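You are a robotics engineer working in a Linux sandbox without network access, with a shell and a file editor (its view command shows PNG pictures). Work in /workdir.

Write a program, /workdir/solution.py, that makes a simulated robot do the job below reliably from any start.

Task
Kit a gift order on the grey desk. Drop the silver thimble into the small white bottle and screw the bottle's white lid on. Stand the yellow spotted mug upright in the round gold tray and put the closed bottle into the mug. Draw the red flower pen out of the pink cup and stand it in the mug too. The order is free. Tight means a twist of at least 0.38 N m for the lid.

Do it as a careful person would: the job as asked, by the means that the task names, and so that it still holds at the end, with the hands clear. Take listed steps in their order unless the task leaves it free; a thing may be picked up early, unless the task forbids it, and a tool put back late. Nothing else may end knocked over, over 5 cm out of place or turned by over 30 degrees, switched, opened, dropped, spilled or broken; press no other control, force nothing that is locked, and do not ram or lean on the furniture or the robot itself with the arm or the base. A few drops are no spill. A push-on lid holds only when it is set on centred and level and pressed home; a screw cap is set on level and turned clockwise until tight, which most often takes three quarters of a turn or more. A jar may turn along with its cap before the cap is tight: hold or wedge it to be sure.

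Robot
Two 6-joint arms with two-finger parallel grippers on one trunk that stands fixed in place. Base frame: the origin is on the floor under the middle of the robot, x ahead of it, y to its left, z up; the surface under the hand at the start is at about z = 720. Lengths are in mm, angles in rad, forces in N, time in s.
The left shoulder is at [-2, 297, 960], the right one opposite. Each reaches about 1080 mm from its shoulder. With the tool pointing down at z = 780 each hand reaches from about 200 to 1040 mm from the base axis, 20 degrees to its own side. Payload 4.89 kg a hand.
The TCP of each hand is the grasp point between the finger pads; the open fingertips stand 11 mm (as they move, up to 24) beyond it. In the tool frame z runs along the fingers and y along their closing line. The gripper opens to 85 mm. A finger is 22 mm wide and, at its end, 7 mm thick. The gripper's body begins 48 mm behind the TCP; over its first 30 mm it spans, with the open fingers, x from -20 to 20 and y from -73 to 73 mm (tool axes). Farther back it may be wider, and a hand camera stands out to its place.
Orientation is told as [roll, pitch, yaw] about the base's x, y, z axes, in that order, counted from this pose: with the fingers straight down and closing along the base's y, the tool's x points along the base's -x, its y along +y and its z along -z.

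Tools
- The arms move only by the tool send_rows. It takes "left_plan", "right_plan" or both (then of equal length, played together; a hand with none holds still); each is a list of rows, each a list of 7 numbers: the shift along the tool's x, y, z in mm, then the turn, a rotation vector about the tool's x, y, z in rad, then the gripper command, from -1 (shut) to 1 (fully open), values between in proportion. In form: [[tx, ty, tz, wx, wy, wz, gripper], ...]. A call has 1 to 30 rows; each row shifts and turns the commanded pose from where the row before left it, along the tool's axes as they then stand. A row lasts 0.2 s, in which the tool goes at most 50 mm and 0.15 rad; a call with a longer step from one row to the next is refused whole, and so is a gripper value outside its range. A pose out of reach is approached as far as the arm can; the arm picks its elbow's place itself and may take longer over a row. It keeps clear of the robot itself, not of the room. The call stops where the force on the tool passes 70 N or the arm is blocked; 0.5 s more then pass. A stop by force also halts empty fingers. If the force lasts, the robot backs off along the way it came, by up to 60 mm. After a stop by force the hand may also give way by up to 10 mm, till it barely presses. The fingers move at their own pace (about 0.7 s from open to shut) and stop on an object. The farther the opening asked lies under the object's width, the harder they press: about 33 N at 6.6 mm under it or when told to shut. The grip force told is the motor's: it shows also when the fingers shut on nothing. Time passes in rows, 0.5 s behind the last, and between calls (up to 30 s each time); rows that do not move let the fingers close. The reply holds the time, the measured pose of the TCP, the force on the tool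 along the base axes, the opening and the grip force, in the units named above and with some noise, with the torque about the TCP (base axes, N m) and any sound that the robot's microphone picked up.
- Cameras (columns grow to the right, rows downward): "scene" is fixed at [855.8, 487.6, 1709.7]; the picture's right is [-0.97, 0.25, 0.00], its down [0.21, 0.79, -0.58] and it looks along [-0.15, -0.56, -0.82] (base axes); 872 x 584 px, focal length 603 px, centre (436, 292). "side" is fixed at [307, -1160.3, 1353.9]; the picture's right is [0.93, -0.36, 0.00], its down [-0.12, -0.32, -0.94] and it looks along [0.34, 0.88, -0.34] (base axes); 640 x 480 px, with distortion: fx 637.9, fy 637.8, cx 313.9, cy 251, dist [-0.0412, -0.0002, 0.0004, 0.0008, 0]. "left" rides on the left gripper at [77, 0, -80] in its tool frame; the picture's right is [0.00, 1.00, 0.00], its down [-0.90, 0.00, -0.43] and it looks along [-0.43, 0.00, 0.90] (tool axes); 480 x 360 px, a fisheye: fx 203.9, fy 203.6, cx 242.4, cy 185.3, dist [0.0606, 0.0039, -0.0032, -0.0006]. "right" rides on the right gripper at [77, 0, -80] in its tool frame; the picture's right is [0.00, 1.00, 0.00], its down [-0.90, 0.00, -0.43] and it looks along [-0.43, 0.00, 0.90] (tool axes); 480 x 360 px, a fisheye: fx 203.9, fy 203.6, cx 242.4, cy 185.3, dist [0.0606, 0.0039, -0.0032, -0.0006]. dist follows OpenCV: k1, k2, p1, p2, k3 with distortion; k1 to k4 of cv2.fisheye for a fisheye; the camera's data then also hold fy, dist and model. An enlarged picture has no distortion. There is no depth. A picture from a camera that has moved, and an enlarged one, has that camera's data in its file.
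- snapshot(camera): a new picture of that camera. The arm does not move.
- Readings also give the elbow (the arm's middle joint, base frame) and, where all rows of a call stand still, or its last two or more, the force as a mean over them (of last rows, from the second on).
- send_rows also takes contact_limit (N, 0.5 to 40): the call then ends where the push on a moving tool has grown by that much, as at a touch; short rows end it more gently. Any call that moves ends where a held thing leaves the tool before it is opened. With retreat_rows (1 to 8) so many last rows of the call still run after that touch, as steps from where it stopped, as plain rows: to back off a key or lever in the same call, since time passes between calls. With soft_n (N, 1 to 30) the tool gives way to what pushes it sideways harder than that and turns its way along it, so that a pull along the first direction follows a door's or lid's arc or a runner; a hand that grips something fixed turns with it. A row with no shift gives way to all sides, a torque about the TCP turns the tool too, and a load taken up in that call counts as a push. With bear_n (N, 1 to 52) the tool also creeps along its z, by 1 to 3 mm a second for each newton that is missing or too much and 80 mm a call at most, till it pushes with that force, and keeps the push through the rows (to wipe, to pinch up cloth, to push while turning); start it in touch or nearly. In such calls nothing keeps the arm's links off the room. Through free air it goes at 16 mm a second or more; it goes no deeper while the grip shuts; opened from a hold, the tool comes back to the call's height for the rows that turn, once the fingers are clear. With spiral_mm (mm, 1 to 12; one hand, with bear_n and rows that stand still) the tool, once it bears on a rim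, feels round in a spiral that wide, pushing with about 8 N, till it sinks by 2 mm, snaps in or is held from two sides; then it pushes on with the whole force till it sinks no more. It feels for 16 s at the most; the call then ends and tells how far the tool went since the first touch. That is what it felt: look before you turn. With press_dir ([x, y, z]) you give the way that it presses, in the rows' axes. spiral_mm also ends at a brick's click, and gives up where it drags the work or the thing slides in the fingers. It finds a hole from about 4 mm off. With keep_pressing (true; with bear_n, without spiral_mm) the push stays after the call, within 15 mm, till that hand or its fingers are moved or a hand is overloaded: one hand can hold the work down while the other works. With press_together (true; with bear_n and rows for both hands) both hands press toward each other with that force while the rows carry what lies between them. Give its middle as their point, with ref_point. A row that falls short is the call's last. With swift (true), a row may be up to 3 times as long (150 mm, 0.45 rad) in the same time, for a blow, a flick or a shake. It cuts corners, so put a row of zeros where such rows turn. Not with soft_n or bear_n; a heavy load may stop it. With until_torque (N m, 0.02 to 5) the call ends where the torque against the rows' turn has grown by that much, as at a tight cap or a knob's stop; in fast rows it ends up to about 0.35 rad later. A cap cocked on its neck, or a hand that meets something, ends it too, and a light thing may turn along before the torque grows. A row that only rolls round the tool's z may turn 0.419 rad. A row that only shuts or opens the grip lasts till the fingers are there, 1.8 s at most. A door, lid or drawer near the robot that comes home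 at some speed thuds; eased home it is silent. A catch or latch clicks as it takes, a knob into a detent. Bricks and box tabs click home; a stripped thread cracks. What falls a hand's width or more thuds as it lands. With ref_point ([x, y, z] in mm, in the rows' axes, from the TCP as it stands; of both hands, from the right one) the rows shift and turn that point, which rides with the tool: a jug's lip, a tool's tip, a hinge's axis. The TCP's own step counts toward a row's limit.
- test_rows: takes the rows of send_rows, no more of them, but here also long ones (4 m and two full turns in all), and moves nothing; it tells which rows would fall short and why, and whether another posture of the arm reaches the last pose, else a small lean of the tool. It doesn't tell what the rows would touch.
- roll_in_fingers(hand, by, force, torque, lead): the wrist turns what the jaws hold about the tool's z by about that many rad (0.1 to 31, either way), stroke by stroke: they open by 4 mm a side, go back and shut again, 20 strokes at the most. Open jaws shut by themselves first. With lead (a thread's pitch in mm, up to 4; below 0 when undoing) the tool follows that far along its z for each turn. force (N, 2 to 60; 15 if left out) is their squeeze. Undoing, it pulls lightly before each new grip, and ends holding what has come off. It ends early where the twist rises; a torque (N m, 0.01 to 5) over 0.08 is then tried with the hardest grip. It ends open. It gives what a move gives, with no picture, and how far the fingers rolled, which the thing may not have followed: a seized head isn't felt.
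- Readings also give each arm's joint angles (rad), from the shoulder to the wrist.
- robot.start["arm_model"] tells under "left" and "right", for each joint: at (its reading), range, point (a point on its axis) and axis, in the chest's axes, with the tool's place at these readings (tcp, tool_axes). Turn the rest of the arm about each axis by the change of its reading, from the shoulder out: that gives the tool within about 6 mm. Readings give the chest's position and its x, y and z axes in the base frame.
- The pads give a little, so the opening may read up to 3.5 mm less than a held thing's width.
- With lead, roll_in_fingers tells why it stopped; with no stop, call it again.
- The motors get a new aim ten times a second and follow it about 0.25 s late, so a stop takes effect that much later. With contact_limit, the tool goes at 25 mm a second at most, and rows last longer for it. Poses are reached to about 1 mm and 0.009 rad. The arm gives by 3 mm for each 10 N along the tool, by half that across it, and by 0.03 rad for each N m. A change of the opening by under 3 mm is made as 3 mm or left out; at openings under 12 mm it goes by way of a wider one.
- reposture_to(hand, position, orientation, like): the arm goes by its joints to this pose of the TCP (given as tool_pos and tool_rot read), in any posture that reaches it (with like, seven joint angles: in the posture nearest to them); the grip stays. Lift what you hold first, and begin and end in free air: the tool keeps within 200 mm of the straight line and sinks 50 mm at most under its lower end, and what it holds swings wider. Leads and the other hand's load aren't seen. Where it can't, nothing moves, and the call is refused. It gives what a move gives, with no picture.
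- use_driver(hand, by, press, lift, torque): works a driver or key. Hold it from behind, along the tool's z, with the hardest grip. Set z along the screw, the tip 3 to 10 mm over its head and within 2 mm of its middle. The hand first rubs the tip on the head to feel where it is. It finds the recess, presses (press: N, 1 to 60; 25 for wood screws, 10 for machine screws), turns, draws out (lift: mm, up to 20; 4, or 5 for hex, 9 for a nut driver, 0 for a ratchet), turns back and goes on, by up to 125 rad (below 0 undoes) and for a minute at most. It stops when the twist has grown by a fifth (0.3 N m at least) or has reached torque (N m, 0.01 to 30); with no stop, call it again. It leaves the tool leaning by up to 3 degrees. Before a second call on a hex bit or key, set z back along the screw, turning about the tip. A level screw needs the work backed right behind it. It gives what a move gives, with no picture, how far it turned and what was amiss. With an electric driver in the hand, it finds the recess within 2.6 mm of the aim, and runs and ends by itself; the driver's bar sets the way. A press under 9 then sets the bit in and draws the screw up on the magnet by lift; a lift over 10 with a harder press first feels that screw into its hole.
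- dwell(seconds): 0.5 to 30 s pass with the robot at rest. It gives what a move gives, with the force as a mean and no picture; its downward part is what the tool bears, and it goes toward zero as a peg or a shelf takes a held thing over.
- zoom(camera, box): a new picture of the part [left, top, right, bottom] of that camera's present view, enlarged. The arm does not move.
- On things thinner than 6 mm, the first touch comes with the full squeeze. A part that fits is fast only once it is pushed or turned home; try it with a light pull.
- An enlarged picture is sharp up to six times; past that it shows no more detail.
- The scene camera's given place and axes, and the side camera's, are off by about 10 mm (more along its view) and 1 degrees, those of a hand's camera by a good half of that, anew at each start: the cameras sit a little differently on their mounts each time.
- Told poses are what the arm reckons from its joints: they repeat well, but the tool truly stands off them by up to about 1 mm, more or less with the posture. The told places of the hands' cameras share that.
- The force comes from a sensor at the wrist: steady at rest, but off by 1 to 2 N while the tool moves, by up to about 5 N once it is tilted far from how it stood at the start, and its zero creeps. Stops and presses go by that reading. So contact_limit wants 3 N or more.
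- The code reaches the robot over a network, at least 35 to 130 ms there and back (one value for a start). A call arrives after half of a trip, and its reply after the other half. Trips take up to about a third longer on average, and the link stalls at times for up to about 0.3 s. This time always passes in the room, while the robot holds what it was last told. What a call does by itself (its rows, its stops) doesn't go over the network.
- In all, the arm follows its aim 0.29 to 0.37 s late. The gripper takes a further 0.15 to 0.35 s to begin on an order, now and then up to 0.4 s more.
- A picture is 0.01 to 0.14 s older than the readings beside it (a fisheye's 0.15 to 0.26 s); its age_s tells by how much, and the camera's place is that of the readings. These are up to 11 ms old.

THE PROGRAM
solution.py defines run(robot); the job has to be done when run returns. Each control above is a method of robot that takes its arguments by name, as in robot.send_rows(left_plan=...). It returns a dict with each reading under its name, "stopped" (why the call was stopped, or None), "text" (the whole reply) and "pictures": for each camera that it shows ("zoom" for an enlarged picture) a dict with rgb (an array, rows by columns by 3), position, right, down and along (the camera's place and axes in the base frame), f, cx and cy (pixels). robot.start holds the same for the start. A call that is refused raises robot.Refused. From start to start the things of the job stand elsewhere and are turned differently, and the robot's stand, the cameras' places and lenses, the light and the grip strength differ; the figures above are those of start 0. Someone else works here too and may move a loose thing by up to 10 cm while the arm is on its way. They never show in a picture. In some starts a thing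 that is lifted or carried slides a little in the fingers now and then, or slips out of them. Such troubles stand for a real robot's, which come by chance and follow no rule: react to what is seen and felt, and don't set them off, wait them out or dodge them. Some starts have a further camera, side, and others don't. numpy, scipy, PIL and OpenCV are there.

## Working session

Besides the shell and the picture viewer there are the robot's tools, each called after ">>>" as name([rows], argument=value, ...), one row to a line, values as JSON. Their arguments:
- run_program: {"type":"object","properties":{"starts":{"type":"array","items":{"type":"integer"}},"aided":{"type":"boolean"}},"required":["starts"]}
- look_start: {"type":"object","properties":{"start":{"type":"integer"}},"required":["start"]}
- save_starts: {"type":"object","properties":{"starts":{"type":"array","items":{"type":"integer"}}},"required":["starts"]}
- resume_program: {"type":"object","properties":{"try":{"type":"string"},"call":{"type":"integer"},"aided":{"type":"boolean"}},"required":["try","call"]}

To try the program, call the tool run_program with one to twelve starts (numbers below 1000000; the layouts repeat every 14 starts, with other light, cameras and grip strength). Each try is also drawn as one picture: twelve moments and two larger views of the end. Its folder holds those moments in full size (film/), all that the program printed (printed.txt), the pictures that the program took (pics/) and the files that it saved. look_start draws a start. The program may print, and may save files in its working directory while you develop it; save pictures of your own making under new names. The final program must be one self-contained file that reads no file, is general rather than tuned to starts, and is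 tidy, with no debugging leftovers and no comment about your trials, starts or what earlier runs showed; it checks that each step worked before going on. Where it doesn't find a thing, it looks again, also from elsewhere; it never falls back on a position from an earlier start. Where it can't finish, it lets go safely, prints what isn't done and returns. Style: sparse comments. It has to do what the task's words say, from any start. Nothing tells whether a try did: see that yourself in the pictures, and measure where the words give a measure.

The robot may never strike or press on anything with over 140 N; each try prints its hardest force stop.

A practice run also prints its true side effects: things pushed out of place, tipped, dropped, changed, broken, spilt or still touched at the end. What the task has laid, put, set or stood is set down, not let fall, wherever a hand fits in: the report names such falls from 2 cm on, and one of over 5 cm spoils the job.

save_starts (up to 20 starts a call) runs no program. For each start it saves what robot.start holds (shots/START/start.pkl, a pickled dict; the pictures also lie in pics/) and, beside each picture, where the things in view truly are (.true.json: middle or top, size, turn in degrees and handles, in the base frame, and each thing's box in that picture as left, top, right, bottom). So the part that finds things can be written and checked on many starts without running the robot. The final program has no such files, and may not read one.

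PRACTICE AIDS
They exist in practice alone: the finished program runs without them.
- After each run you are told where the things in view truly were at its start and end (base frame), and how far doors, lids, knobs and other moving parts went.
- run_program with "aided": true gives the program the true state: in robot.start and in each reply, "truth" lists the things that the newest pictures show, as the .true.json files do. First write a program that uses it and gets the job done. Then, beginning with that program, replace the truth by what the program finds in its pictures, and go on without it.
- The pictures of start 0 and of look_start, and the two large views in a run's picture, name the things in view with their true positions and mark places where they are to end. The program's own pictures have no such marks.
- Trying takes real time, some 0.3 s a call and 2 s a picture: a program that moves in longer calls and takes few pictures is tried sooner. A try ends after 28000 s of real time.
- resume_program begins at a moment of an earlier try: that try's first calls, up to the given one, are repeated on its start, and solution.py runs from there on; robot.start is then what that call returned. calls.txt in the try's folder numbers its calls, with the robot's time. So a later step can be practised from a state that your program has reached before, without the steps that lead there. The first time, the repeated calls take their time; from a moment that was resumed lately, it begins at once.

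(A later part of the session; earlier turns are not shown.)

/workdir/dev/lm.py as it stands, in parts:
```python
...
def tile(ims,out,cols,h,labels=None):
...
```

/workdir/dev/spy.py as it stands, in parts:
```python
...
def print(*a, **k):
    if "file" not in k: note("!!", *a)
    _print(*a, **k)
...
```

```bash
cd /workdir/dev && sed -n 331,800p p3.py
```

```text
            poses = self.rim_grasps(hand) if name == "mug" else [
                pose_at(place, heading + turn) for turn in (0, 0.4, -0.4, 0.8, -0.8, 1.2, -1.2, 1.55)]
            return self.roomiest(hand, poses, grasp.opening, (name,))

        for _ in range(5):
            pose = plan()
            self.travel(hand, at_height(pose, self.feet[name][2] + SHAPES[name].height + 65))
            if self.confirm(hand, name) and norm((plan() - pose)[3:]) < 0.1:
                break
        else:
            raise Trouble(f"the {name} does not stay put")
        pose = plan()
        hand.move(at_height(pose, self.feet[name][2] + SHAPES[name].height + 36))
        if hand.feel(pose, 6):
            raise Trouble(f"the {hand.side} hand met something on its way down to the {name}")
        hand.take(name, self.feet[name], grasp.width)

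    def set_down(self, hand, z):
        """Lower the held thing until it stands at about that height, and note where that is."""
        name, foot = hand.load.name, hand.held_foot(hand.pose)
        touched = hand.feel(hand.bringing(at_height(foot, z - 18), hand.pose), 4)
        foot = hand.held_foot(hand.pose)
        note("down", name, touched, foot - z * UP)  # DEV
        if not touched or foot[2] > z + 20:
            raise Trouble(f"the {name} did not come to stand where it should")
        self.feet[name] = at_height(foot, z)

    def shift(self, hand, name, place):
        """Carry a thing low over the desk to another place, set it down and let go."""
        self.pick(hand, name)
        self.travel(hand, hand.bringing(place + 18 * UP, hand.pose), pace=20)
        self.set_down(hand, place[2])
        hand.grip(GRASPS[name].opening)
        hand.move(at_height(hand.pose, place[2] + SHAPES[name].height + 65), pace=15)
        if not self.confirm(hand, name, 15):
            raise Trouble(f"the {name} is not where it was set down")

    def draw_in(self, hand):
        """Carry a thing that was taken near an edge of the desk inward before it is lifted."""
        foot = hand.held_foot(hand.pose)
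        u, v = self.desk_place(foot)
        if min(u, v) < 90 and foot[2] < DESK_Z + 25:
            spot = self.free_spot((max(u, 110), max(v, 110)), 85, (hand.load.name,))
            self.travel(hand, hand.bringing(spot + 18 * UP, hand.pose), pace=20)

    def put_aside(self, hand):
        if hand.load:
            self.shift(hand, hand.load.name, self.free_spot(TIPPING_SPOT, 90, (hand.load.name,)))

    def bring_over(self, hand, target, pose, clearance, offset=0):
        """Bring the held thing over a target, look at that again, and go down to just above it."""
        def over(height):
            return hand.bringing(self.feet[target] + offset + (SHAPES[target].height + height) * UP, pose)

        for _ in range(4):
            self.travel(hand, over(clearance), pace=25)
            if self.confirm(hand, target):
                self.gauge(hand, 2.5)
                hand.move(over(12), pace=20)
                if self.gauge(hand):
                    hand.move(over(12))
                return
        raise Trouble(f"the {target} does not stay put")

    def check_target(self, hand, target):
        """A last look before letting go."""
        if self.sight(hand, target, self.feet[target], 6, 0.35) is None:
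            raise Trouble(f"the {target} is no longer under the {hand.load.name}")

    # ------------------------------------------------------------ the steps

    def survey(self):
        for hand in (self.right, self.left):
            if not hand.calibrated:
                self.park(self.left if hand is self.right else self.right)
                self.calibrate(hand)
        self.search(self.left, "tray")
        self.park(self.left)
        view = self.find_desk()
        self.search(self.right, "thimble", "bottle", "mug", "cup")
        self.find_pad(view)

    def drop_thimble(self):
        hand = self.right
        if "thimble" not in self.feet:
            return
        self.pick(hand, "thimble")
        self.draw_in(hand)
        self.bring_over(hand, "bottle", hand.pose, 62)
        mouth, over = self.feet["bottle"] + SHAPES["bottle"].height * UP, hand.pose
        # The thimble may have slid along the fingers' faces, so feel for the mouth that way.
        for offset in (0, -5, 5, -10, 10):
            pose = shifted(over, offset * level(over[5]))
            hand.move(pose)
            hand.feel(at_height(pose, mouth[2] + 25.5), 3.5)
            if hand.pose[2] < mouth[2] + 27:
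                break
            note("SLID? thimble on rim", hand.pose[2] - mouth[2])  # DEV
            hand.move(pose)
        else:
            raise Trouble("the thimble does not go into the bottle's mouth")
        self.check_target(hand, "bottle")
        hand.grip(30)
        hand.rise(60)
        if not self.thimble_is_in():
            raise Lost("the thimble is not in the bottle", "thimble", mouth)
        del self.feet["thimble"]

    def hold_bottle(self):
        left, right = self.left, self.right
        if left.load:
            return
        self.put_aside(right)
        self.confirm(right, "lid")
        # The lid has to lie where the right hand can take it while the left one holds the bottle.
        u, v = self.desk_place(self.feet["lid"])
        if u < 100 or np.hypot(u - BOTTLE_SPOT[0], v - BOTTLE_SPOT[1]) < 135:
            self.shift(right, "lid", self.free_spot(LID_SPOT, 70, ("lid",)))
        spot = self.free_spot(BOTTLE_SPOT, 110, ("bottle",))
        if norm(self.feet["bottle"] - spot) > 20:
            self.shift(right, "bottle", spot)
        left.grip(66)
        for _ in range(4):
            foot = self.feet["bottle"]
            self.travel(right, pose_at(at_height(foot, 990), self.heading))
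            poses = [pose_at(foot - 8 * level(heading) + 32 * UP, heading, np.radians(55))
                     for heading in self.heading + np.array([0, 0.25, -0.25, 0.5, -0.5])]
            pose = self.roomiest(left, poses, 66, ("bottle",))
            self.travel(left, backed(pose, 130))
            left.move(backed(pose, 65))
            if self.confirm(right, "bottle"):
                break
            left.move(backed(pose, 130))
        else:
            raise Trouble("the bottle does not stay put")
        if left.feel(shifted(pose, self.feet["bottle"] - foot), 6):
            raise Trouble("the left hand met something on its way to the bottle")
        left.take("bottle", self.feet["bottle"], 39)
        self.travel(right, right.station(foot + 70 * UP, 200, pose[5]))
        self.confirm(right, "bottle")

    def release_bottle(self):
        self.left.grip(66)
        self.left.move(backed(self.left.pose, 130), pace=20)
        self.park(self.left)

    def seat_lid(self):
        hand = self.right
        self.drop_thimble()
        self.hold_bottle()
        self.pick(hand, "lid", self.left.pose[5])
        seat = self.feet["bottle"] + SEAT * UP
        pose = pose_at(seat, self.left.pose[5] + 0.6)
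        self.travel(hand, hand.bringing(seat + 24 * UP, pose), pace=25)
        if self.gauge(hand, 3):
            hand.move(hand.bringing(seat + 24 * UP, pose))
        touched = hand.feel(hand.bringing(seat - 6 * UP, hand.pose))
        self.gauge(hand)
        note("seat", touched, hand.held_foot(hand.pose) - seat)  # DEV
        if touched and hand.held_foot(hand.pose)[2] > seat[2] + 4:
            hand.play([STILL] * 2, bear_n=8, spiral_mm=5)
            note("seat spiral", hand.held_foot(hand.pose) - seat)  # DEV
        if not touched or hand.held_foot(hand.pose)[2] > seat[2] + 4:
            raise Trouble("the lid did not go down over the neck")
        del self.feet["lid"]

    def screw_lid(self):
        hand, best = self.right, 0
        for _ in range(14):
            stopped, rest = self.stroke(1)
            if stopped and self.turned < np.pi:
                print("The lid binds early, as if cocked: turning it back.")
                while self.turned > -0.5:
                    self.stroke(-1)
                self.turned = 0
            elif stopped:
                twist = self.snug(rest)
                if twist >= TIGHT or min(twist, best) >= TIGHT_ENOUGH:
                    break
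                best = max(best, twist)
        else:
            hand.grip(58)
            raise Halt("the lid does not get tight")
        hand.grip(58)
        hand.rise(90)
        self.release_bottle()
        self.feet["closed bottle"] = self.feet.pop("bottle")

    def stroke(self, way):
        """Grip the lid anew and turn it; gives whether the twist ended that, and the twist read at rest."""
        hand = self.right
        start = pose_at(self.feet["bottle"] + 86 * UP, self.left.pose[5] + 0.6 * way)
        hand.grip(47)
        hand.move(start)
        rest = hand.twist
        hand.take("lid", start[:3], GRASPS["lid"].width)
        limits = dict(bear_n=6, until_torque=0.4) if way > 0 else {}
        stopped = hand.play([[0, 0, 0, 0, 0, 0.06 * way]] * 20, **limits)
        note("stroke", way, stopped, hand.pose, hand.reading("ft_torque"), rest)  # DEV
        self.turned += start[5] - hand.pose[5]
        return stopped, rest

    def snug(self, rest):
        """Turn on in small steps until the lid is tight or the fingers slip; gives the most twist that it held."""
        hand, most = self.right, 0
        for _ in range(20):
            hand.play([[0, 0, 0, 0, 0, 0.012], STILL, STILL])
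            most = max(most, hand.twist - rest)
            note("twist", hand.twist - rest, hand.pose[5])  # DEV
            if most >= TIGHT or (most > 0.3 and hand.twist - rest < most - 0.08):
                break
        return most

    def stage_mug(self):
        spot = self.free_spot(MUG_SPOT, 95, ("mug", "handle"))
        if norm(self.feet["mug"] - spot) > 60 or self.right.load:
            self.shift(self.right, "mug", spot)

    def stand_bottle(self):
        hand, heading = self.right, self.heading + 0.75 * np.pi
        if hand.load or norm((self.feet["closed bottle"] - self.feet["mug"])[:2]) > 25:
            if not hand.load:
                self.stage_mug()
            self.pick(hand, "closed bottle", heading)
            pose = pose_at(hand.pose[:3], heading)
            if hand.held_foot(hand.pose)[2] < DESK_Z + 25:
                # It is lifted beside the mug, well away from the desk's edges.
                places = self.feet["mug"] + 88 * level(self.heading + np.array([-0.6, -0.9, -0.2, -1.3, -1.7]))
                poses = [hand.bringing(place + 18 * UP, pose) for place in places]
                self.travel(hand, self.roomiest(hand, poses, 38, ("closed bottle",)), pace=20)
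            self.bring_over(hand, "mug", pose, 20, offset=3 * level(heading))
            if hand.feel(shifted(hand.pose, -90 * UP), 4):
                raise Trouble("the bottle met something in the mug")
            self.set_down(hand, DESK_Z + 4)
            hand.grip(hand.width + 3.5)
            hand.rise(30, contact_limit=3)
            hand.rise(60)
        self.travel(hand, hand.station(self.feet["mug"] + 110 * UP, 190, heading))
        self.confirm(hand, "mug")
        self.confirm(hand, "closed bottle")
        offset = (self.feet["mug"] - self.feet["closed bottle"]) * FLAT
        if norm(offset) > 25:
            raise Trouble("the bottle is not in the mug")
        self.roomy_side = unit(offset - 3 * level(heading))
        del self.feet["closed bottle"]

    def pen_grasps(self):
        """Ways to pinch the shaft between the cup's rim and the flower that keep the forearm high."""
        tip, axis, poses = self.feet["cup"] + self.pen.tip, self.pen.axis, []
        pinch = tip + axis * min(140, (DESK_Z + PEN_GRASP - tip[2]) / axis[2])
        for lean, turn in product((PEN_LEAN, PEN_LEAN - 0.3), (-0.95, -1.1, -0.7, -0.4, 0, 0.4, 0.8, 1.2, 1.6, 2.0)):
            pose = pen_pinch(pinch, axis, level(self.heading + turn), lean)
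            if axes_of(pose)[2, 2] < -0.42 and self.right.wrist_joints(pose)[0][2] > DESK_Z + 220:
                poses.append(pose)
        return poses

    def draw_pen(self):
        hand = self.right
        hand.grip(24)
        self.pen = None
        views = self.view_vessel("cup")
        self.find_pen(views, "cup")
        pose = self.roomiest(hand, self.pen_grasps(), 24, ("pen", "cup"))
        self.travel(hand, backed(pose, 70))
        view = hand.look(pose[:3], 60)
        if not self.confirm(hand, "cup"):
            raise Trouble("the cup was moved")
        self.find_pen([*views, view], "cup")
        pose = min(self.pen_grasps(), key=lambda other: norm((other - pose)[3:]))
        hand.move(backed(pose, 30), pace=15)
        if hand.feel(pose):
            raise Trouble("the right hand met something on its way to the pen")
        hand.take("pen", self.feet["cup"] + self.pen.tip, 8)
        axis, self.pen = self.pen.axis, None
        hand.move(shifted(hand.pose, 15 * UP + 20 * axis), pace=8)
        hand.move(shifted(hand.pose, 110 * axis), pace=15)

    def stand_pen(self):
        left, right = self.left, self.right
        if self.pen and self.pen.vessel == "mug":
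            return
        if not right.load:
            self.draw_pen()
        heading = self.heading + np.pi / 4
        pose = pose_at(right.pose[:3], heading, PEN_LEAN)
        # The pen goes in beside the bottle, already leaning the way it is to fall against the rim.
        sideways = np.cross(UP, self.roomy_side)
        slant = unit(UP + 0.19 * sideways)
        for _ in range(6):
            gap = self.feet["mug"] + 26 * self.roomy_side - 10 * sideways + 4 * UP
            self.travel(left, left.station(self.feet["mug"] + 150 * UP, 300, heading - 1.25, 0.9))
            self.travel(right, right.bringing(gap + 128 * slant, pose), pace=25)
            error = np.cross(self.gauge_pen(), slant)
            pose = pose_of(pose[:3], Rotation.from_rotvec(error).as_matrix() @ axes_of(pose))
            if self.confirm(left, "mug", 3) and norm(error) < 0.03:
                break
        else:
            raise Trouble("the pen does not line up with the mug")
        right.move(right.bringing(gap + 116 * slant - 8 * self.roomy_side, pose), pace=15)
        if not right.feel(right.bringing(gap + 90 * slant, pose), 3.5):
            right.feel(right.bringing(gap - 8 * slant, pose), 3.5)
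        note("pen down", right.held_foot(right.pose) - gap)  # DEV
        if right.held_foot(right.pose)[2] > gap[2] + 12:
            raise Trouble("the pen met something in the mug")
        self.check_target(left, "mug")
        right.grip(36)
        right.move(shifted(right.pose, -70 * level(heading)), pace=15)
        top = self.feet["mug"] + 130 * UP
        view = left.look(top, 80)
        self.pen = Pen("mug", gap - self.feet["mug"], unit(UP + 0.5 * sideways))
        self.park(left)
        self.travel(right, right.station(top, 235, heading))
        self.confirm(right, "mug")
        self.find_pen([view, right.look(top, 80)], "mug")

    def serve_mug(self):
        hand = self.left
        if not hand.load:
            self.park(self.right)
            self.search(hand, "tray")
            self.search(hand, "mug")
            self.pick(hand, "mug")
        self.bring_over(hand, "tray", hand.pose, 12)
        self.set_down(hand, self.feet["tray"][2] + 5)
        self.check_target(hand, "tray")
        hand.grip(GRASPS["mug"].opening)
        hand.move(backed(hand.pose, 90), pace=15)

    def check_order(self):
        hand = self.left
        self.confirm(hand, "mug")
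        self.confirm(hand, "tray")
        self.park(hand)
        if norm((self.feet["mug"] - self.feet["tray"])[:2]) > 25:
            raise Halt("the mug does not stand in the tray")

    # ------------------------------------------------------------ fallen things

    def hints(self, name, place):
        """Places that are worth a close look for a lost thing: around where it was last, then elsewhere."""
        shape = SHAPES[name]
        for middle in (place, *(self.on_desk(u, v) for u, v in ((120, 130), (330, 130), (180, 280)))):
            view, spots = self.overlook(middle, 330, 200), middle + square(160, 4) @ GROUND
            fits = [fit for fit in view.candidates(shape, middle, 160) if self.vacant(fit[0], name)][:2]
            spots = spots[self.vacant(spots, name)]
            if len(spots):
                fits.append(view.fallen(shape, spots)[:2])
            note("hints", name, fits)  # DEV
            yield from (foot for foot, seen in sorted(fits, key=lambda fit: -fit[1]) if seen > 0.4)
            if middle is place:
                yield place

    def locate(self, name, place):
        """Find a thing on the desk; gives its heading if it lies on its side."""
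        shape = SHAPES[name]
        for near in self.hints(name, place):
            view = self.overlook(near, 200, 75)
            middle, lying, heading = view.fallen(shape, near + square(26, 2) @ GROUND)
            foot, standing = (view.candidates(shape, near, 26) or [(near, 0)])[0]
            note("retrieve", name, middle, np.degrees(heading), lying, foot, standing); check(name, middle)  # DEV
            if max(lying, standing) > 0.7:
                self.feet[name] = foot if standing >= lying else middle
                return None if standing >= lying else heading
        raise Lost(f"did not find the {name}", name, place)

    def make_room(self, name, room):
        """Move the mug or the open bottle away if it crowds a thing; gives whether one was moved."""
        for other in ("mug", "bottle"):
            if other in self.feet and 0 < norm(self.feet[other] - self.feet[name]) - SHAPES[other].radius < room:
                spot = self.free_spot(self.desk_place(self.feet[other]), 125, (other, "handle"))
                self.shift(self.right, other, spot)
                return True
        return False

    def retrieve(self, name, place):
        """Find a lost thing again, and stand it up if it has fallen over."""
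        if name == "thimble" and "bottle" in self.feet and self.thimble_is_in():
            self.feet.pop(name, None)
            return
        if self.left.load:
            neck = self.feet["bottle"] + SEAT * UP
            if name == "lid" and not self.overlook(neck, 190, 50).hollow(neck):
                self.feet[name] = neck
                return
            self.release_bottle()
        heading = self.locate(name, place)
        if self.make_room(name, 32 if heading is None else 95):
            heading = self.locate(name, self.feet[name])
        if heading is not None:
            self.stand_up(name, heading)
        if name == "lid":
            self.turn_lid_up()
        elif name == "bottle" and "thimble" not in self.feet and not self.thimble_is_in():
            self.feet["thimble"] = place
            raise Lost("the thimble fell out of the bottle", "thimble", place)

    def turn_lid_up(self):
        hand, shape, ahead = self.right, SHAPES["lid"], level(self.heading)
        view = self.overlook(self.feet["lid"], 200, 50)
        self.confirm(hand, "lid")
        if view.hollow(self.feet["lid"]):
            self.shift(hand, "lid", self.free_spot(TIPPING_SPOT, 130, ("lid",)))
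            foot = self.feet["lid"]
            hand.move(pose_at(foot + 45 * UP, self.heading))
            self.tip("lid", foot + shape.radius * ahead, 1)
            self.tip("lid", foot + (shape.radius + shape.height) * ahead, 1)
            self.feet["lid"] = foot + (2 * shape.radius + shape.height) * ahead
            hand.move(backed(hand.pose, 70), pace=15)

    def stand_up(self, name, heading):
        """Take a thing that lies on its side to a free place and tip it onto its foot."""
        hand, shape, grasp, middle = self.right, SHAPES[name], GRASPS[name], self.feet[name]
        turn = (heading - self.heading + np.pi / 2) % (2 * np.pi) - np.pi / 2
        way = 1 if turn > np.pi / 2 else -1
        pose = pose_at(middle + (shape.radius + 17) * UP, self.heading + turn - np.pi * (way > 0))
        pose = self.roomiest(hand, [pose], grasp.opening, (name, "memo pad"))
        hand.grip(grasp.opening)
        self.travel(hand, shifted(pose, 60 * UP))
        if hand.feel(pose, 6):
            raise Trouble(f"the right hand met something on its way down to the {name}")
        hand.take(name, middle, grasp.width + 1)
        spot = self.free_spot(TIPPING_SPOT, 130, (name,))
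        self.travel(hand, hand.bringing(spot + 12 * UP, pose_at(spot, self.heading)), pace=20)
        self.set_down(hand, DESK_Z)
        ahead = way * level(self.heading)
        self.tip(name, spot + shape.height / 2 * ahead, way)
        self.feet[name] = spot + (shape.height / 2 + shape.radius) * ahead
        hand.move(backed(hand.pose, 70), pace=15)

    def tip(self, name, edge, way):
        """Tip a thing by a quarter turn over its lower edge, along the extension or against it."""
        hand, grasp = self.right, GRASPS[name]
        before, after = (pose_at(edge + 26.5 * (UP - side * level(self.heading)), self.heading, side * np.pi / 4)
                         for side in (way, -way))
        hand.grip(grasp.opening)
        hand.rise(12)
        hand.move(shifted(before, 12 * UP), pace=15)
        hand.feel(before)
        hand.take(name, edge, grasp.width + 1)
        hand.rise(25)
        hand.move(shifted(after, 25 * UP), pace=15)
        hand.feel(shifted(after, -4 * UP), 4)
        note("tipped", hand.pose - after)  # DEV
        hand.grip(grasp.opening)

    def locate_pen(self, place):
        """The tip and axis of the pen where it lies around a place."""
        hand, middle = self.right, place
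        for height, reach, least in ((380, 204, 0.1), (280, 24, 0.3)):
            view = self.overlook(middle, height, reach + 110)
            tip, axis, score = fit_lying_pen(view, middle, reach)
            middle = at_height(tip + 85 * axis, DESK_Z)
            note("lying pen", tip, axis, score); check("pen", tip + 95 * axis)  # DEV
            if score < least or not self.on_extension(tip + 130 * axis):
                raise Lost("did not find the pen within reach on the desk", "pen", place)
        # It may rest on something, so a view from aside tells how high its ends are.
        side, ends = np.cross(UP, axis), (tip, tip + 140 * axis)
        hand.move(shifted(hand.pose, 110 * side * np.sign(side @ (hand.base - middle))))

        def line(*rises):
            return [end + rise * unit(view.eye - end) for end, rise in zip(ends, rises)]

        tip, axis, score = fit_pen([hand.look(middle, 130)], line, [range(-6, 60, 3)] * 2, np.linspace(8, 135, 14))
        note("lying pen 3d", tip, axis, score); check("pen", tip + 95 * axis)  # DEV
        if score < 0.25:
            raise Lost("the views of the pen do not agree", "pen", place)
        return tip, axis

    def retrieve_pen(self, place):
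        """Find the pen in the mug or the cup, or else take it up from the desk."""
```

```bash
cd /workdir/dev && cat spy.py build.py; ls ../runs/036_start45 ../runs/036_start45/pics; cat ../runs/036_start45/calls.txt | cut -c1-170 | head -60
```

```text
import pickle, os
np.set_printoptions(precision=1, suppress=True, linewidth=250, floatmode="fixed")
S = dict(calls=0, truth={}, log=open("log.txt", "w"), pics=[], time=0)
NAMES = {"bottle": "calcium bottle", "closed bottle": "calcium bottle", "served mug": "mug", "tray": "coin dish", "cup": "pen cup", "pen": "flower pen"}
def fmt(x):
    if isinstance(x, np.ndarray) and x.ndim == 0: x = float(x)
    if isinstance(x, np.ndarray):
        return "[" + " ".join(("%.1f" if i < 3 and (len(x) == 6 or abs(x).max() > 1.01) else "%.2f") % v for i, v in enumerate(x)) + "]"
    if isinstance(x, (list, tuple)): return "(" + " ".join(fmt(v) for v in x) + ")"
    if isinstance(x, (float, np.floating)): return "%.2f" % x
    return str(x)
def note(*a):
    print(S["calls"], "t%.0f" % S["time"], *[fmt(x) for x in a], file=S["log"], flush=True)
_print = print
def print(*a, **k):
    if "file" not in k: note("!!", *a)
    _print(*a, **k)
def check(name, foot):
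    t = S["truth"].get(NAMES.get(name, name))
    if t:
        c = np.array(t["centre"], float)
        if name in ("mug", "cup", "served mug"): c = c - 16 * level(np.radians(t["yaw"]))
        note("   err", name, (foot - c)[:3 if name == "pen" else 2], "tilt", t.get("tilt"), "z", t.get("foot_top_z"))
def peek(job, hand):
    name = hand.load.name; foot = hand.held_foot(hand.pose); shape = SHAPES[name]
    view = hand.look(foot + shape.height * 0.7 * UP, shape.radius + 20)
    a = view.fit(shape, foot); b = view.fit(shape, foot, True)
    note("peek", name, (a[0] - foot) @ axes_of(hand.pose), a[1], (b[0] - foot) @ axes_of(hand.pose), b[1]); check(name, foot)
def scene(job):
    job.right.robot.snapshot(camera="scene")
    note("scene", [(n, t["centre"], t.get("tilt")) for n, t in S["truth"].items() if n in ("thimble", "calcium bottle", "lid", "mug", "flower pen")])
class spy:
    def __init__(s, r):
        S["rng"] = np.random.default_rng(int(abs(np.sum(r.start["pictures"].get("scene", {}).get("position", 1))) * 1000) + TEST.get("seed", 0))
        if TEST.get("drop"): TEST["drop"] = list(S["rng"].permutation(TEST["drop"])[:TEST.get("drops", 1)])
        s.r = r; s.start = r.start; s.Refused = r.Refused
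        if RESUME:
            S["calls"], (d, H) = RESUME[1]
            s.start = {**r.start, "pictures": {"left": H[0][4], "right": H[1][4]}, "chest position": r.start.get("chest position", [0, 0, 960]),
                       "arm_model": {k: {"point": [[0, 0, 0]]} for k in ("left", "right")}}
    def __getattr__(s, name):
        def call(**k):
            r = getattr(s.r, name)(**k); S["calls"] += 1; S["time"] = r.get("time", S["time"])
            T = r.get("truth")
            if T and r.get("pictures"):
                for t in (T["things"] if isinstance(T, dict) else T):
                    o = S["truth"].get(t["name"])
                    if o and t["name"] != "memo pad" and norm(np.array(o["centre"]) - t["centre"]) > 6: note("   moved", t["name"], o["centre"], t["centre"], t.get("tilt"))
                    S["truth"][t["name"]] = t
            for c, p in (r.get("pictures") or {}).items(): S["pics"].append((S["calls"], c, p, dict(S["truth"])))
            return r
        return call
def state(job):
    d = {k: tuple(v) if isinstance(v, Pen) else v for k, v in job.__dict__.items() if k not in ("left", "right")}
    return d, [(h.fix, h.calibrated, h.command, tuple(h.load) if h.load else None, h.lens, h.mount, h.mount_point, h.base) for h in (job.left, job.right)]
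def save(job, step):
    pickle.dump((S["calls"], state(job)), open("st_%s.pkl" % step.__name__, "wb"))
def resume(job, steps):
    if not RESUME: return steps
    d, H = RESUME[1][1]
    job.__dict__.update(d)
    job.pen = Pen(*job.pen) if job.pen and len(job.pen) == 3 else None
    for h, v in zip((job.left, job.right), H):
        h.fix, h.calibrated, h.command, load, h.lens, h.mount, h.mount_point, h.base = v
        h.load = Load(*load) if load else None
    if TEST.get("exec"):
        try: exec(TEST["exec"], {**globals(), "job": job})
        except (Trouble, Halt) as e: print("TEST FAILED", e); scene(job); finish(job); raise SystemExit
        if TEST.get("end"): return []
    return steps[[s.__name__ for s, _ in steps].index(RESUME[0]):]
def finish(job):
    pickle.dump((S["pics"], state(job)), open("pics.pkl", "wb")); note("END")
_move = Hand.move
def move(self, goal, *a, **k):
    if self.load and self.load.name in TEST.get("drop", ()) and norm((goal - self.pose)[:2]) > 60 and self.held_foot(goal)[2] > 800:
        TEST["drop"].remove(self.load.name)
        _move(self, self.pose + (goal - self.pose) * S["rng"].uniform(*TEST.get("at", (0.15, 0.9))), *a, **k)
        note("TEST DROP", self.load.name, self.held_foot(self.pose))
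        load = self.load; self.load = None; self.command = (self.width + 12) / 42.5 - 1
        self.play([np.r_[(-1) ** i * 6, 0, 0, 0, (-1) ** i * 0.1, 0] for i in range(4)])
        self.play([np.zeros(6)] * 2); self.command = -1; self.load = load; self.play([np.zeros(6)])
    return _move(self, goal, *a, **k)
Hand.move = move
import os,sys,re,pickle,zlib,base64
src=''.join(open(f'/workdir/dev/{f}').read() for f in('p1.py','p2.py','p3.py'))
A=sys.argv[1:]
if A==['final']: src=''.join(l for l in src.splitlines(True) if '# DEV' not in l)
else:
    src+=open('/workdir/dev/spy.py').read()+'\nRESUME = None\nTEST = %s\n'%os.environ.get('TEST','{}')
    if A:
        st=pickle.load(open(f'/workdir/runs/{A[0]}/st_{A[1]}.pkl','rb'))
        for h in st[1][1]: h[4]['rgb']=h[4]['rgb']*0
        print('resume at call',st[0])
        src+='import zlib, base64\nRESUME = pickle.loads(zlib.decompress(base64.b64decode(%r)))\n'%base64.b64encode(zlib.compress(pickle.dumps((A[1],st))))
compile(src,'solution.py','exec');open('/workdir/solution.py','w').write(src)
../runs/036_start45:
calls.txt
film
film.png
pics
printed.txt
solution.py

../runs/036_start45/pics:
000_left.json
000_left.png
000_right.json
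000_right.png
000_scene.json
000_scene.png
000_side.json
000_side.png
008_zoom.json
008_zoom.png
009_zoom.json
009_zoom.png
010_zoom.json
010_zoom.png
014_zoom.json
014_zoom.png
015_zoom.json
015_zoom.png
020_zoom.json
020_zoom.png
021_zoom.json
021_zoom.png
026_zoom.json
026_zoom.png
027_right.json
027_right.png
033_zoom.json
033_zoom.png
034_zoom.json
034_zoom.png
035_zoom.json
035_zoom.png
041_zoom.json
041_zoom.png
042_zoom.json
042_zoom.png
043_zoom.json
043_zoom.png
044_zoom.json
044_zoom.png
048_zoom.json
048_zoom.png
049_zoom.json
049_zoom.png
050_zoom.json
050_zoom.png
051_zoom.json
051_zoom.png
055_zoom.json
055_zoom.png
056_zoom.json
056_zoom.png
061_zoom.json
061_zoom.png
062_right.json
062_right.png
068_zoom.json
068_zoom.png
069_zoom.json
069_zoom.png
074_zoom.json
074_zoom.png
075_zoom.json
075_zoom.png
076_zoom.json
076_zoom.png
081_zoom.json
081_zoom.png
082_zoom.json
082_zoom.png
083_zoom.json
083_zoom.png
088_zoom.json
088_zoom.png
089_zoom.json
089_zoom.png
094_zoom.json
094_zoom.png
095_right.json
095_right.png
100_zoom.json
100_zoom.png
101_zoom.json
101_zoom.png
102_zoom.json
102_zoom.png
103_zoom.json
103_zoom.png
109_zoom.json
109_zoom.png
110_zoom.json
110_zoom.png
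111_zoom.json
111_zoom.png
112_zoom.json
112_zoom.png
120_zoom.json
120_zoom.png
121_zoom.json
121_zoom.png
122_zoom.json
122_zoom.png
127_zoom.json
127_zoom.png
128_zoom.json
128_zoom.png
134_zoom.json
134_zoom.png
135_right.json
135_right.png
139_zoom.json
139_zoom.png
140_zoom.json
140_zoom.png
142_zoom.json
142_zoom.png
149_zoom.json
149_zoom.png
150_zoom.json
150_zoom.png
151_zoom.json
151_zoom.png
152_right.json
152_right.png
155_zoom.json
155_zoom.png
156_zoom.json
156_zoom.png
157_zoom.json
157_zoom.png
164_zoom.json
164_zoom.png
165_zoom.json
165_zoom.png
169_zoom.json
169_zoom.png
174_zoom.json
174_zoom.png
178_zoom.json
178_zoom.png
183_zoom.json
183_zoom.png
186_zoom.json
186_zoom.png
195_zoom.json
195_zoom.png
200_zoom.json
200_zoom.png
207_zoom.json
207_zoom.png
210_zoom.json
210_zoom.png
215_zoom.json
215_zoom.png
220_zoom.json
220_zoom.png
221_zoom.json
221_zoom.png
229_right.json
229_right.png
234_zoom.json
234_zoom.png
235_zoom.json
235_zoom.png
236_zoom.json
236_zoom.png
237_zoom.json
237_zoom.png
238_zoom.json
238_zoom.png
241_zoom.json
241_zoom.png
242_zoom.json
242_zoom.png
243_zoom.json
243_zoom.png
244_zoom.json
244_zoom.png
249_zoom.json
249_zoom.png
255_zoom.json
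255_zoom.png
260_zoom.json
260_zoom.png
265_zoom.json
265_zoom.png
266_zoom.json
266_zoom.png
275_right.json
275_right.png
282_zoom.json
282_zoom.png
283_zoom.json
283_zoom.png
284_zoom.json
284_zoom.png
291_zoom.json
291_zoom.png
292_zoom.json
292_zoom.png
295_zoom.json
295_zoom.png
296_zoom.json
296_zoom.png
301_zoom.json
301_zoom.png
305_zoom.json
305_zoom.png
310_zoom.json
310_zoom.png
313_zoom.json
313_zoom.png
317_zoom.json
317_zoom.png
322_zoom.json
322_zoom.png
323_zoom.json
323_zoom.png
332_right.json
332_right.png
336_zoom.json
336_zoom.png
337_zoom.json
337_zoom.png
338_zoom.json
338_zoom.png
344_zoom.json
344_zoom.png
345_zoom.json
345_zoom.png
349_zoom.json
349_zoom.png
350_zoom.json
350_zoom.png
353_zoom.json
353_zoom.png
357_zoom.json
357_zoom.png
361_zoom.json
361_zoom.png
366_zoom.json
366_zoom.png
370_zoom.json
370_zoom.png
1 2.6 s send_rows
2 4.0 s send_rows
3 7.0 s send_rows
4 8.4 s send_rows
5 9.8 s send_rows
6 11.2 s send_rows
7 11.4 s zoom
8 11.7 s zoom
9 12.0 s zoom
10 14.2 s send_rows
11 15.7 s send_rows
12 15.8 s zoom
13 16.1 s zoom
14 18.7 s send_rows
15 20.1 s send_rows
16 21.5 s send_rows
17 21.6 s zoom
18 22.0 s zoom
19 24.4 s send_rows
20 25.8 s send_rows
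21 27.2 s send_rows
22 27.4 s zoom
23 27.7 s snapshot
24 30.7 s send_rows
25 32.1 s send_rows
26 33.5 s send_rows
27 34.9 s send_rows
28 35.0 s zoom
29 35.3 s zoom
30 35.5 s zoom
31 37.0 s send_rows
32 39.5 s send_rows
33 41.1 s send_rows
34 42.5 s send_rows
35 42.7 s zoom
36 43.0 s zoom
37 43.1 s zoom
38 43.3 s zoom
39 45.5 s send_rows
40 47.0 s send_rows
41 47.1 s zoom
42 47.5 s zoom
43 47.6 s zoom
44 47.8 s zoom
45 50.5 s send_rows
46 51.9 s send_rows
47 52.1 s zoom
48 52.4 s zoom
49 54.8 s send_rows
50 56.2 s send_rows
51 57.6 s send_rows
52 57.8 s zoom
53 58.1 s snapshot
54 61.1 s send_rows
55 62.5 s send_rows
56 63.9 s send_rows
57 65.3 s send_rows
58 65.4 s zoom
59 65.7 s zoom
60 67.2 s send_rows
```

```bash
cd /workdir/dev && sed -n 800,900p p3.py; cat ../runs/036_start45/printed.txt; cat lm.py | head -40; python3 -c "
import lm,cv2
from PIL import Image
import numpy as np
ids=['008','009','010','014','015','020','021','026','033','034','035','041']
ims=[np.array(Image.open(f'../runs/036_start45/pics/{i}_zoom.png').convert('RGB')) for i in ids]
lm.tile(ims,'/tmp/t45.png',4,330,ids)
"
```

```text
        """Find the pen in the mug or the cup, or else take it up from the desk."""
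        hand, self.pen = self.right, None
        self.park(self.left)
        for vessel in ("mug", "cup"):
            if norm((place - self.feet[vessel])[:2]) < 130:
                with suppress(Lost):
                    return self.find_pen(self.view_vessel(vessel), vessel)
        tip, axis = self.locate_pen(place)
        pinch = tip + 130 * axis
        pinch, facing = at_height(pinch, max(pinch[2], DESK_Z + 13)), heading_of(pinch - hand.base)
        poses = [pen_pinch(pinch, axis, roll * np.cross(UP, axis) - UP, PEN_LEAN) for roll in (0, 0.35, -0.35)]
        for pose in poses:
            pose[5] = facing + np.clip((pose[5] - facing + np.pi) % (2 * np.pi) - np.pi, -2.9, 2.9)
        pose = self.roomiest(hand, poses, 24, ("pen", "memo pad"))
        hand.grip(24)
        self.travel(hand, backed(pose, 50))
        if hand.feel(pose):
            hand.rise(1.5)
        hand.take("pen", tip, 8)
        hand.rise(40)
        hand.move(hand.in_reach(shifted(hand.pose, 210 * UP)), pace=20)

    # ------------------------------------------------------------ trying

    def recover(self, trouble):
        """Draw the empty hands back from the things, and fetch back a thing that was lost."""
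        for hand in (self.right, self.left):
            if hand.pose[2] < 900 and not hand.load:
                hand.move(backed(hand.pose, 50), pace=15)
        if not isinstance(trouble, Lost) or self.right.load or self.corner is None:
            return
        if trouble.name == "pen":
            self.retrieve_pen(trouble.place)
        elif trouble.name == "mug":
            self.feet["mug"] = trouble.place
        elif trouble.name in GRASPS:
            self.retrieve(trouble.name, trouble.place)

    def attempt(self, step):
        trouble = None
        for _ in range(TRIES):
            try:
                note("STEP", step.__name__)  # DEV
                if trouble:
                    self.recover(trouble)
                return step()
            except Trouble as new:
                print(f"Trouble: {new}.")
                scene(self)  # DEV
                trouble = new
        raise Halt(str(trouble))

    def let_go(self):
        """Put down what the hands still hold and draw them clear."""
        for hand in (self.right, self.left):
            with suppress(Trouble, Halt, hand.robot.Refused):
                if hand.load and hand.held_foot(hand.pose)[2] > DESK_Z + 8:
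                    spot = self.free_spot(TIPPING_SPOT, 90, (hand.load.name,))
                    pose = pose_at(spot, self.heading, PEN_LEAN - np.pi / 2) if hand.load.name == "pen" else hand.pose
                    self.travel(hand, hand.bringing(spot + 125 * UP, pose), pace=20)
                    hand.feel(shifted(hand.pose, -140 * UP), 4)
                hand.grip(min(hand.width + 20, 85))
                if hand.pose[2] < 950:
                    hand.move(backed(hand.pose, 90), pace=15)


def run(robot):
    robot = spy(robot)  # DEV
    job = Job(robot)
    steps = [(job.survey, "find the things"),
             (job.drop_thimble, "drop the thimble into the bottle"),
             (job.seat_lid, "set the lid on the bottle"),
             (job.screw_lid, "screw the lid tight"),
             (job.stage_mug, "bring the mug within reach of both hands"),
             (job.stand_bottle, "put the bottle into the mug"),
             (job.stand_pen, "stand the pen in the mug"),
             (job.serve_mug, "stand the mug in the tray"),
             (job.check_order, "check the finished order")]
    steps = resume(job, steps)  # DEV
    for done, (step, _) in enumerate(steps):
        try:
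            save(job, step)  # DEV
            job.attempt(step)
        except (Halt, robot.Refused) as reason:
            job.let_go()
            print(f"Stopped: {reason}. Not done: {'; '.join(text for _, text in steps[done:])}.")
            finish(job)  # DEV
            return
    print("The gift order is kitted.")
    finish(job)  # DEV
Trouble: did not find the lid.
Trouble: did not find the lid.
Trouble: did not find the lid.
Trouble: did not find the lid.
Trouble: did not find the cup.
Trouble: did not find the cup.
Trouble: did not find the cup.
Stopped: did not find the cup. Not done: find the things; drop the thimble into the bottle; set the lid on the bottle; screw the lid tight; bring the mug within reach of both hands; put the bottle into the mug; stand the pen in the mug; stand the mug in the tray; check the finished order.
import sys,pickle,numpy as np,cv2
def load(run,k): return pickle.load(open(f'/workdir/runs/{run}_start{k}/log.pkl','rb'))
def tile(ims,out,cols,h,labels=None):
    ims=[cv2.resize(i,(int(i.shape[1]*h/i.shape[0]),h),interpolation=cv2.INTER_AREA if i.shape[0]>h else cv2.INTER_CUBIC) for i in ims]
    w=max(i.shape[1] for i in ims);rows=(len(ims)+cols-1)//cols
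    W=np.zeros((h*rows,w*cols,3),np.uint8)
    for k,i in enumerate(ims):
        i=i.copy()
        if labels: cv2.putText(i,str(labels[k]),(3,14),0,.5,(0,255,0),1)
        W[(k//cols)*h:(k//cols+1)*h,(k%cols)*w:(k%cols)*w+i.shape[1]]=i
    cv2.imwrite(out,W[:,:,::-1],[cv2.IMWRITE_JPEG_QUALITY,90])
if __name__=='__main__':
    tag,out,cols,h=sys.argv[1:5];ims=[];lab=[]
    for k in range(12):
        for e in load('009',k):
            if e['tag']==tag: ims.append(e['pic']['rgb']);lab.append(k)
    tile(ims,out,int(cols),int(h),lab)
```

View /tmp/t45.png

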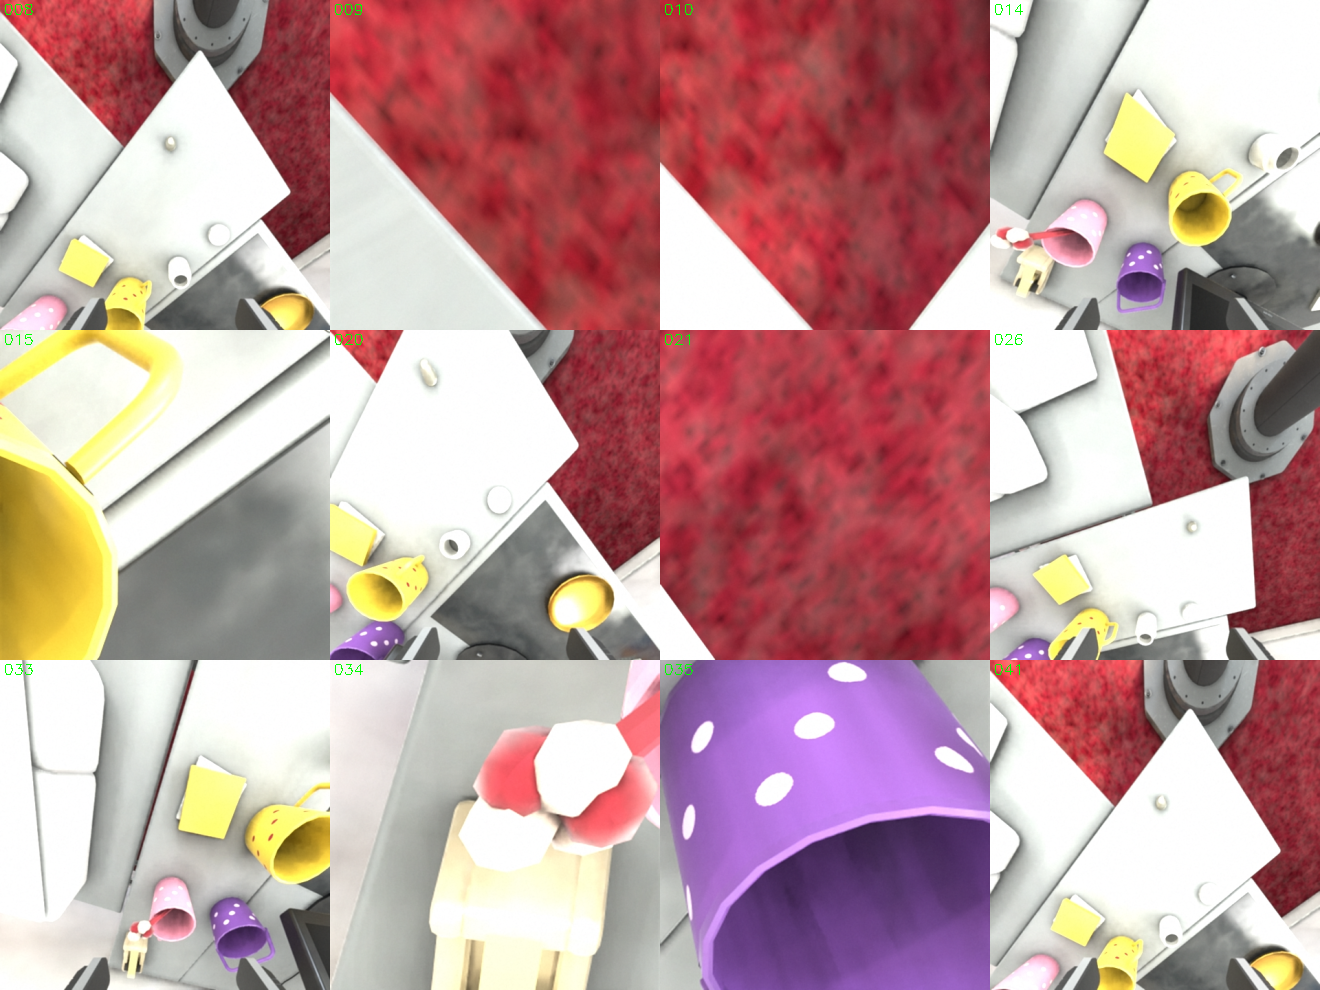

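```bash
cd /workdir/dev && python3 -c "
import lm,cv2,json,glob
from PIL import Image
import numpy as np
d='../runs/036_start45/pics/'
fs=sorted(glob.glob(d+'*.png'))
print(len(fs))
print(open(d+'008_zoom.json').read()[:900])
ids=['000_scene','000_side','000_left','000_right','027_right','062_right','135_right','152_right','139_zoom','140_zoom','142_zoom','149_zoom','150_zoom','151_zoom','155_zoom','156_zoom']
ims=[np.array(Image.open(d+f'{i}.png').convert('RGB')) for i in ids]
lm.tile(ims,'/tmp/t45.png',4,260,ids)
"; ls ../shots | wc -l; ls ../shots | tr '\n' ' '
```

```text
122
{"position": [620.4, -170.0, 1080.6], "right": [-0.0002, 1.0, -0.0022], "down": [0.9059, 0.0011, 0.4237], "along": [0.4237, -0.002, -0.9058], "f": 247.9, "cx": 239.6, "cy": 387.2, "age_s": 0.207}
20
0 1 10 11 12 13 14 15 16 17 18 19 2 3 4 5 6 7 8 9 
```

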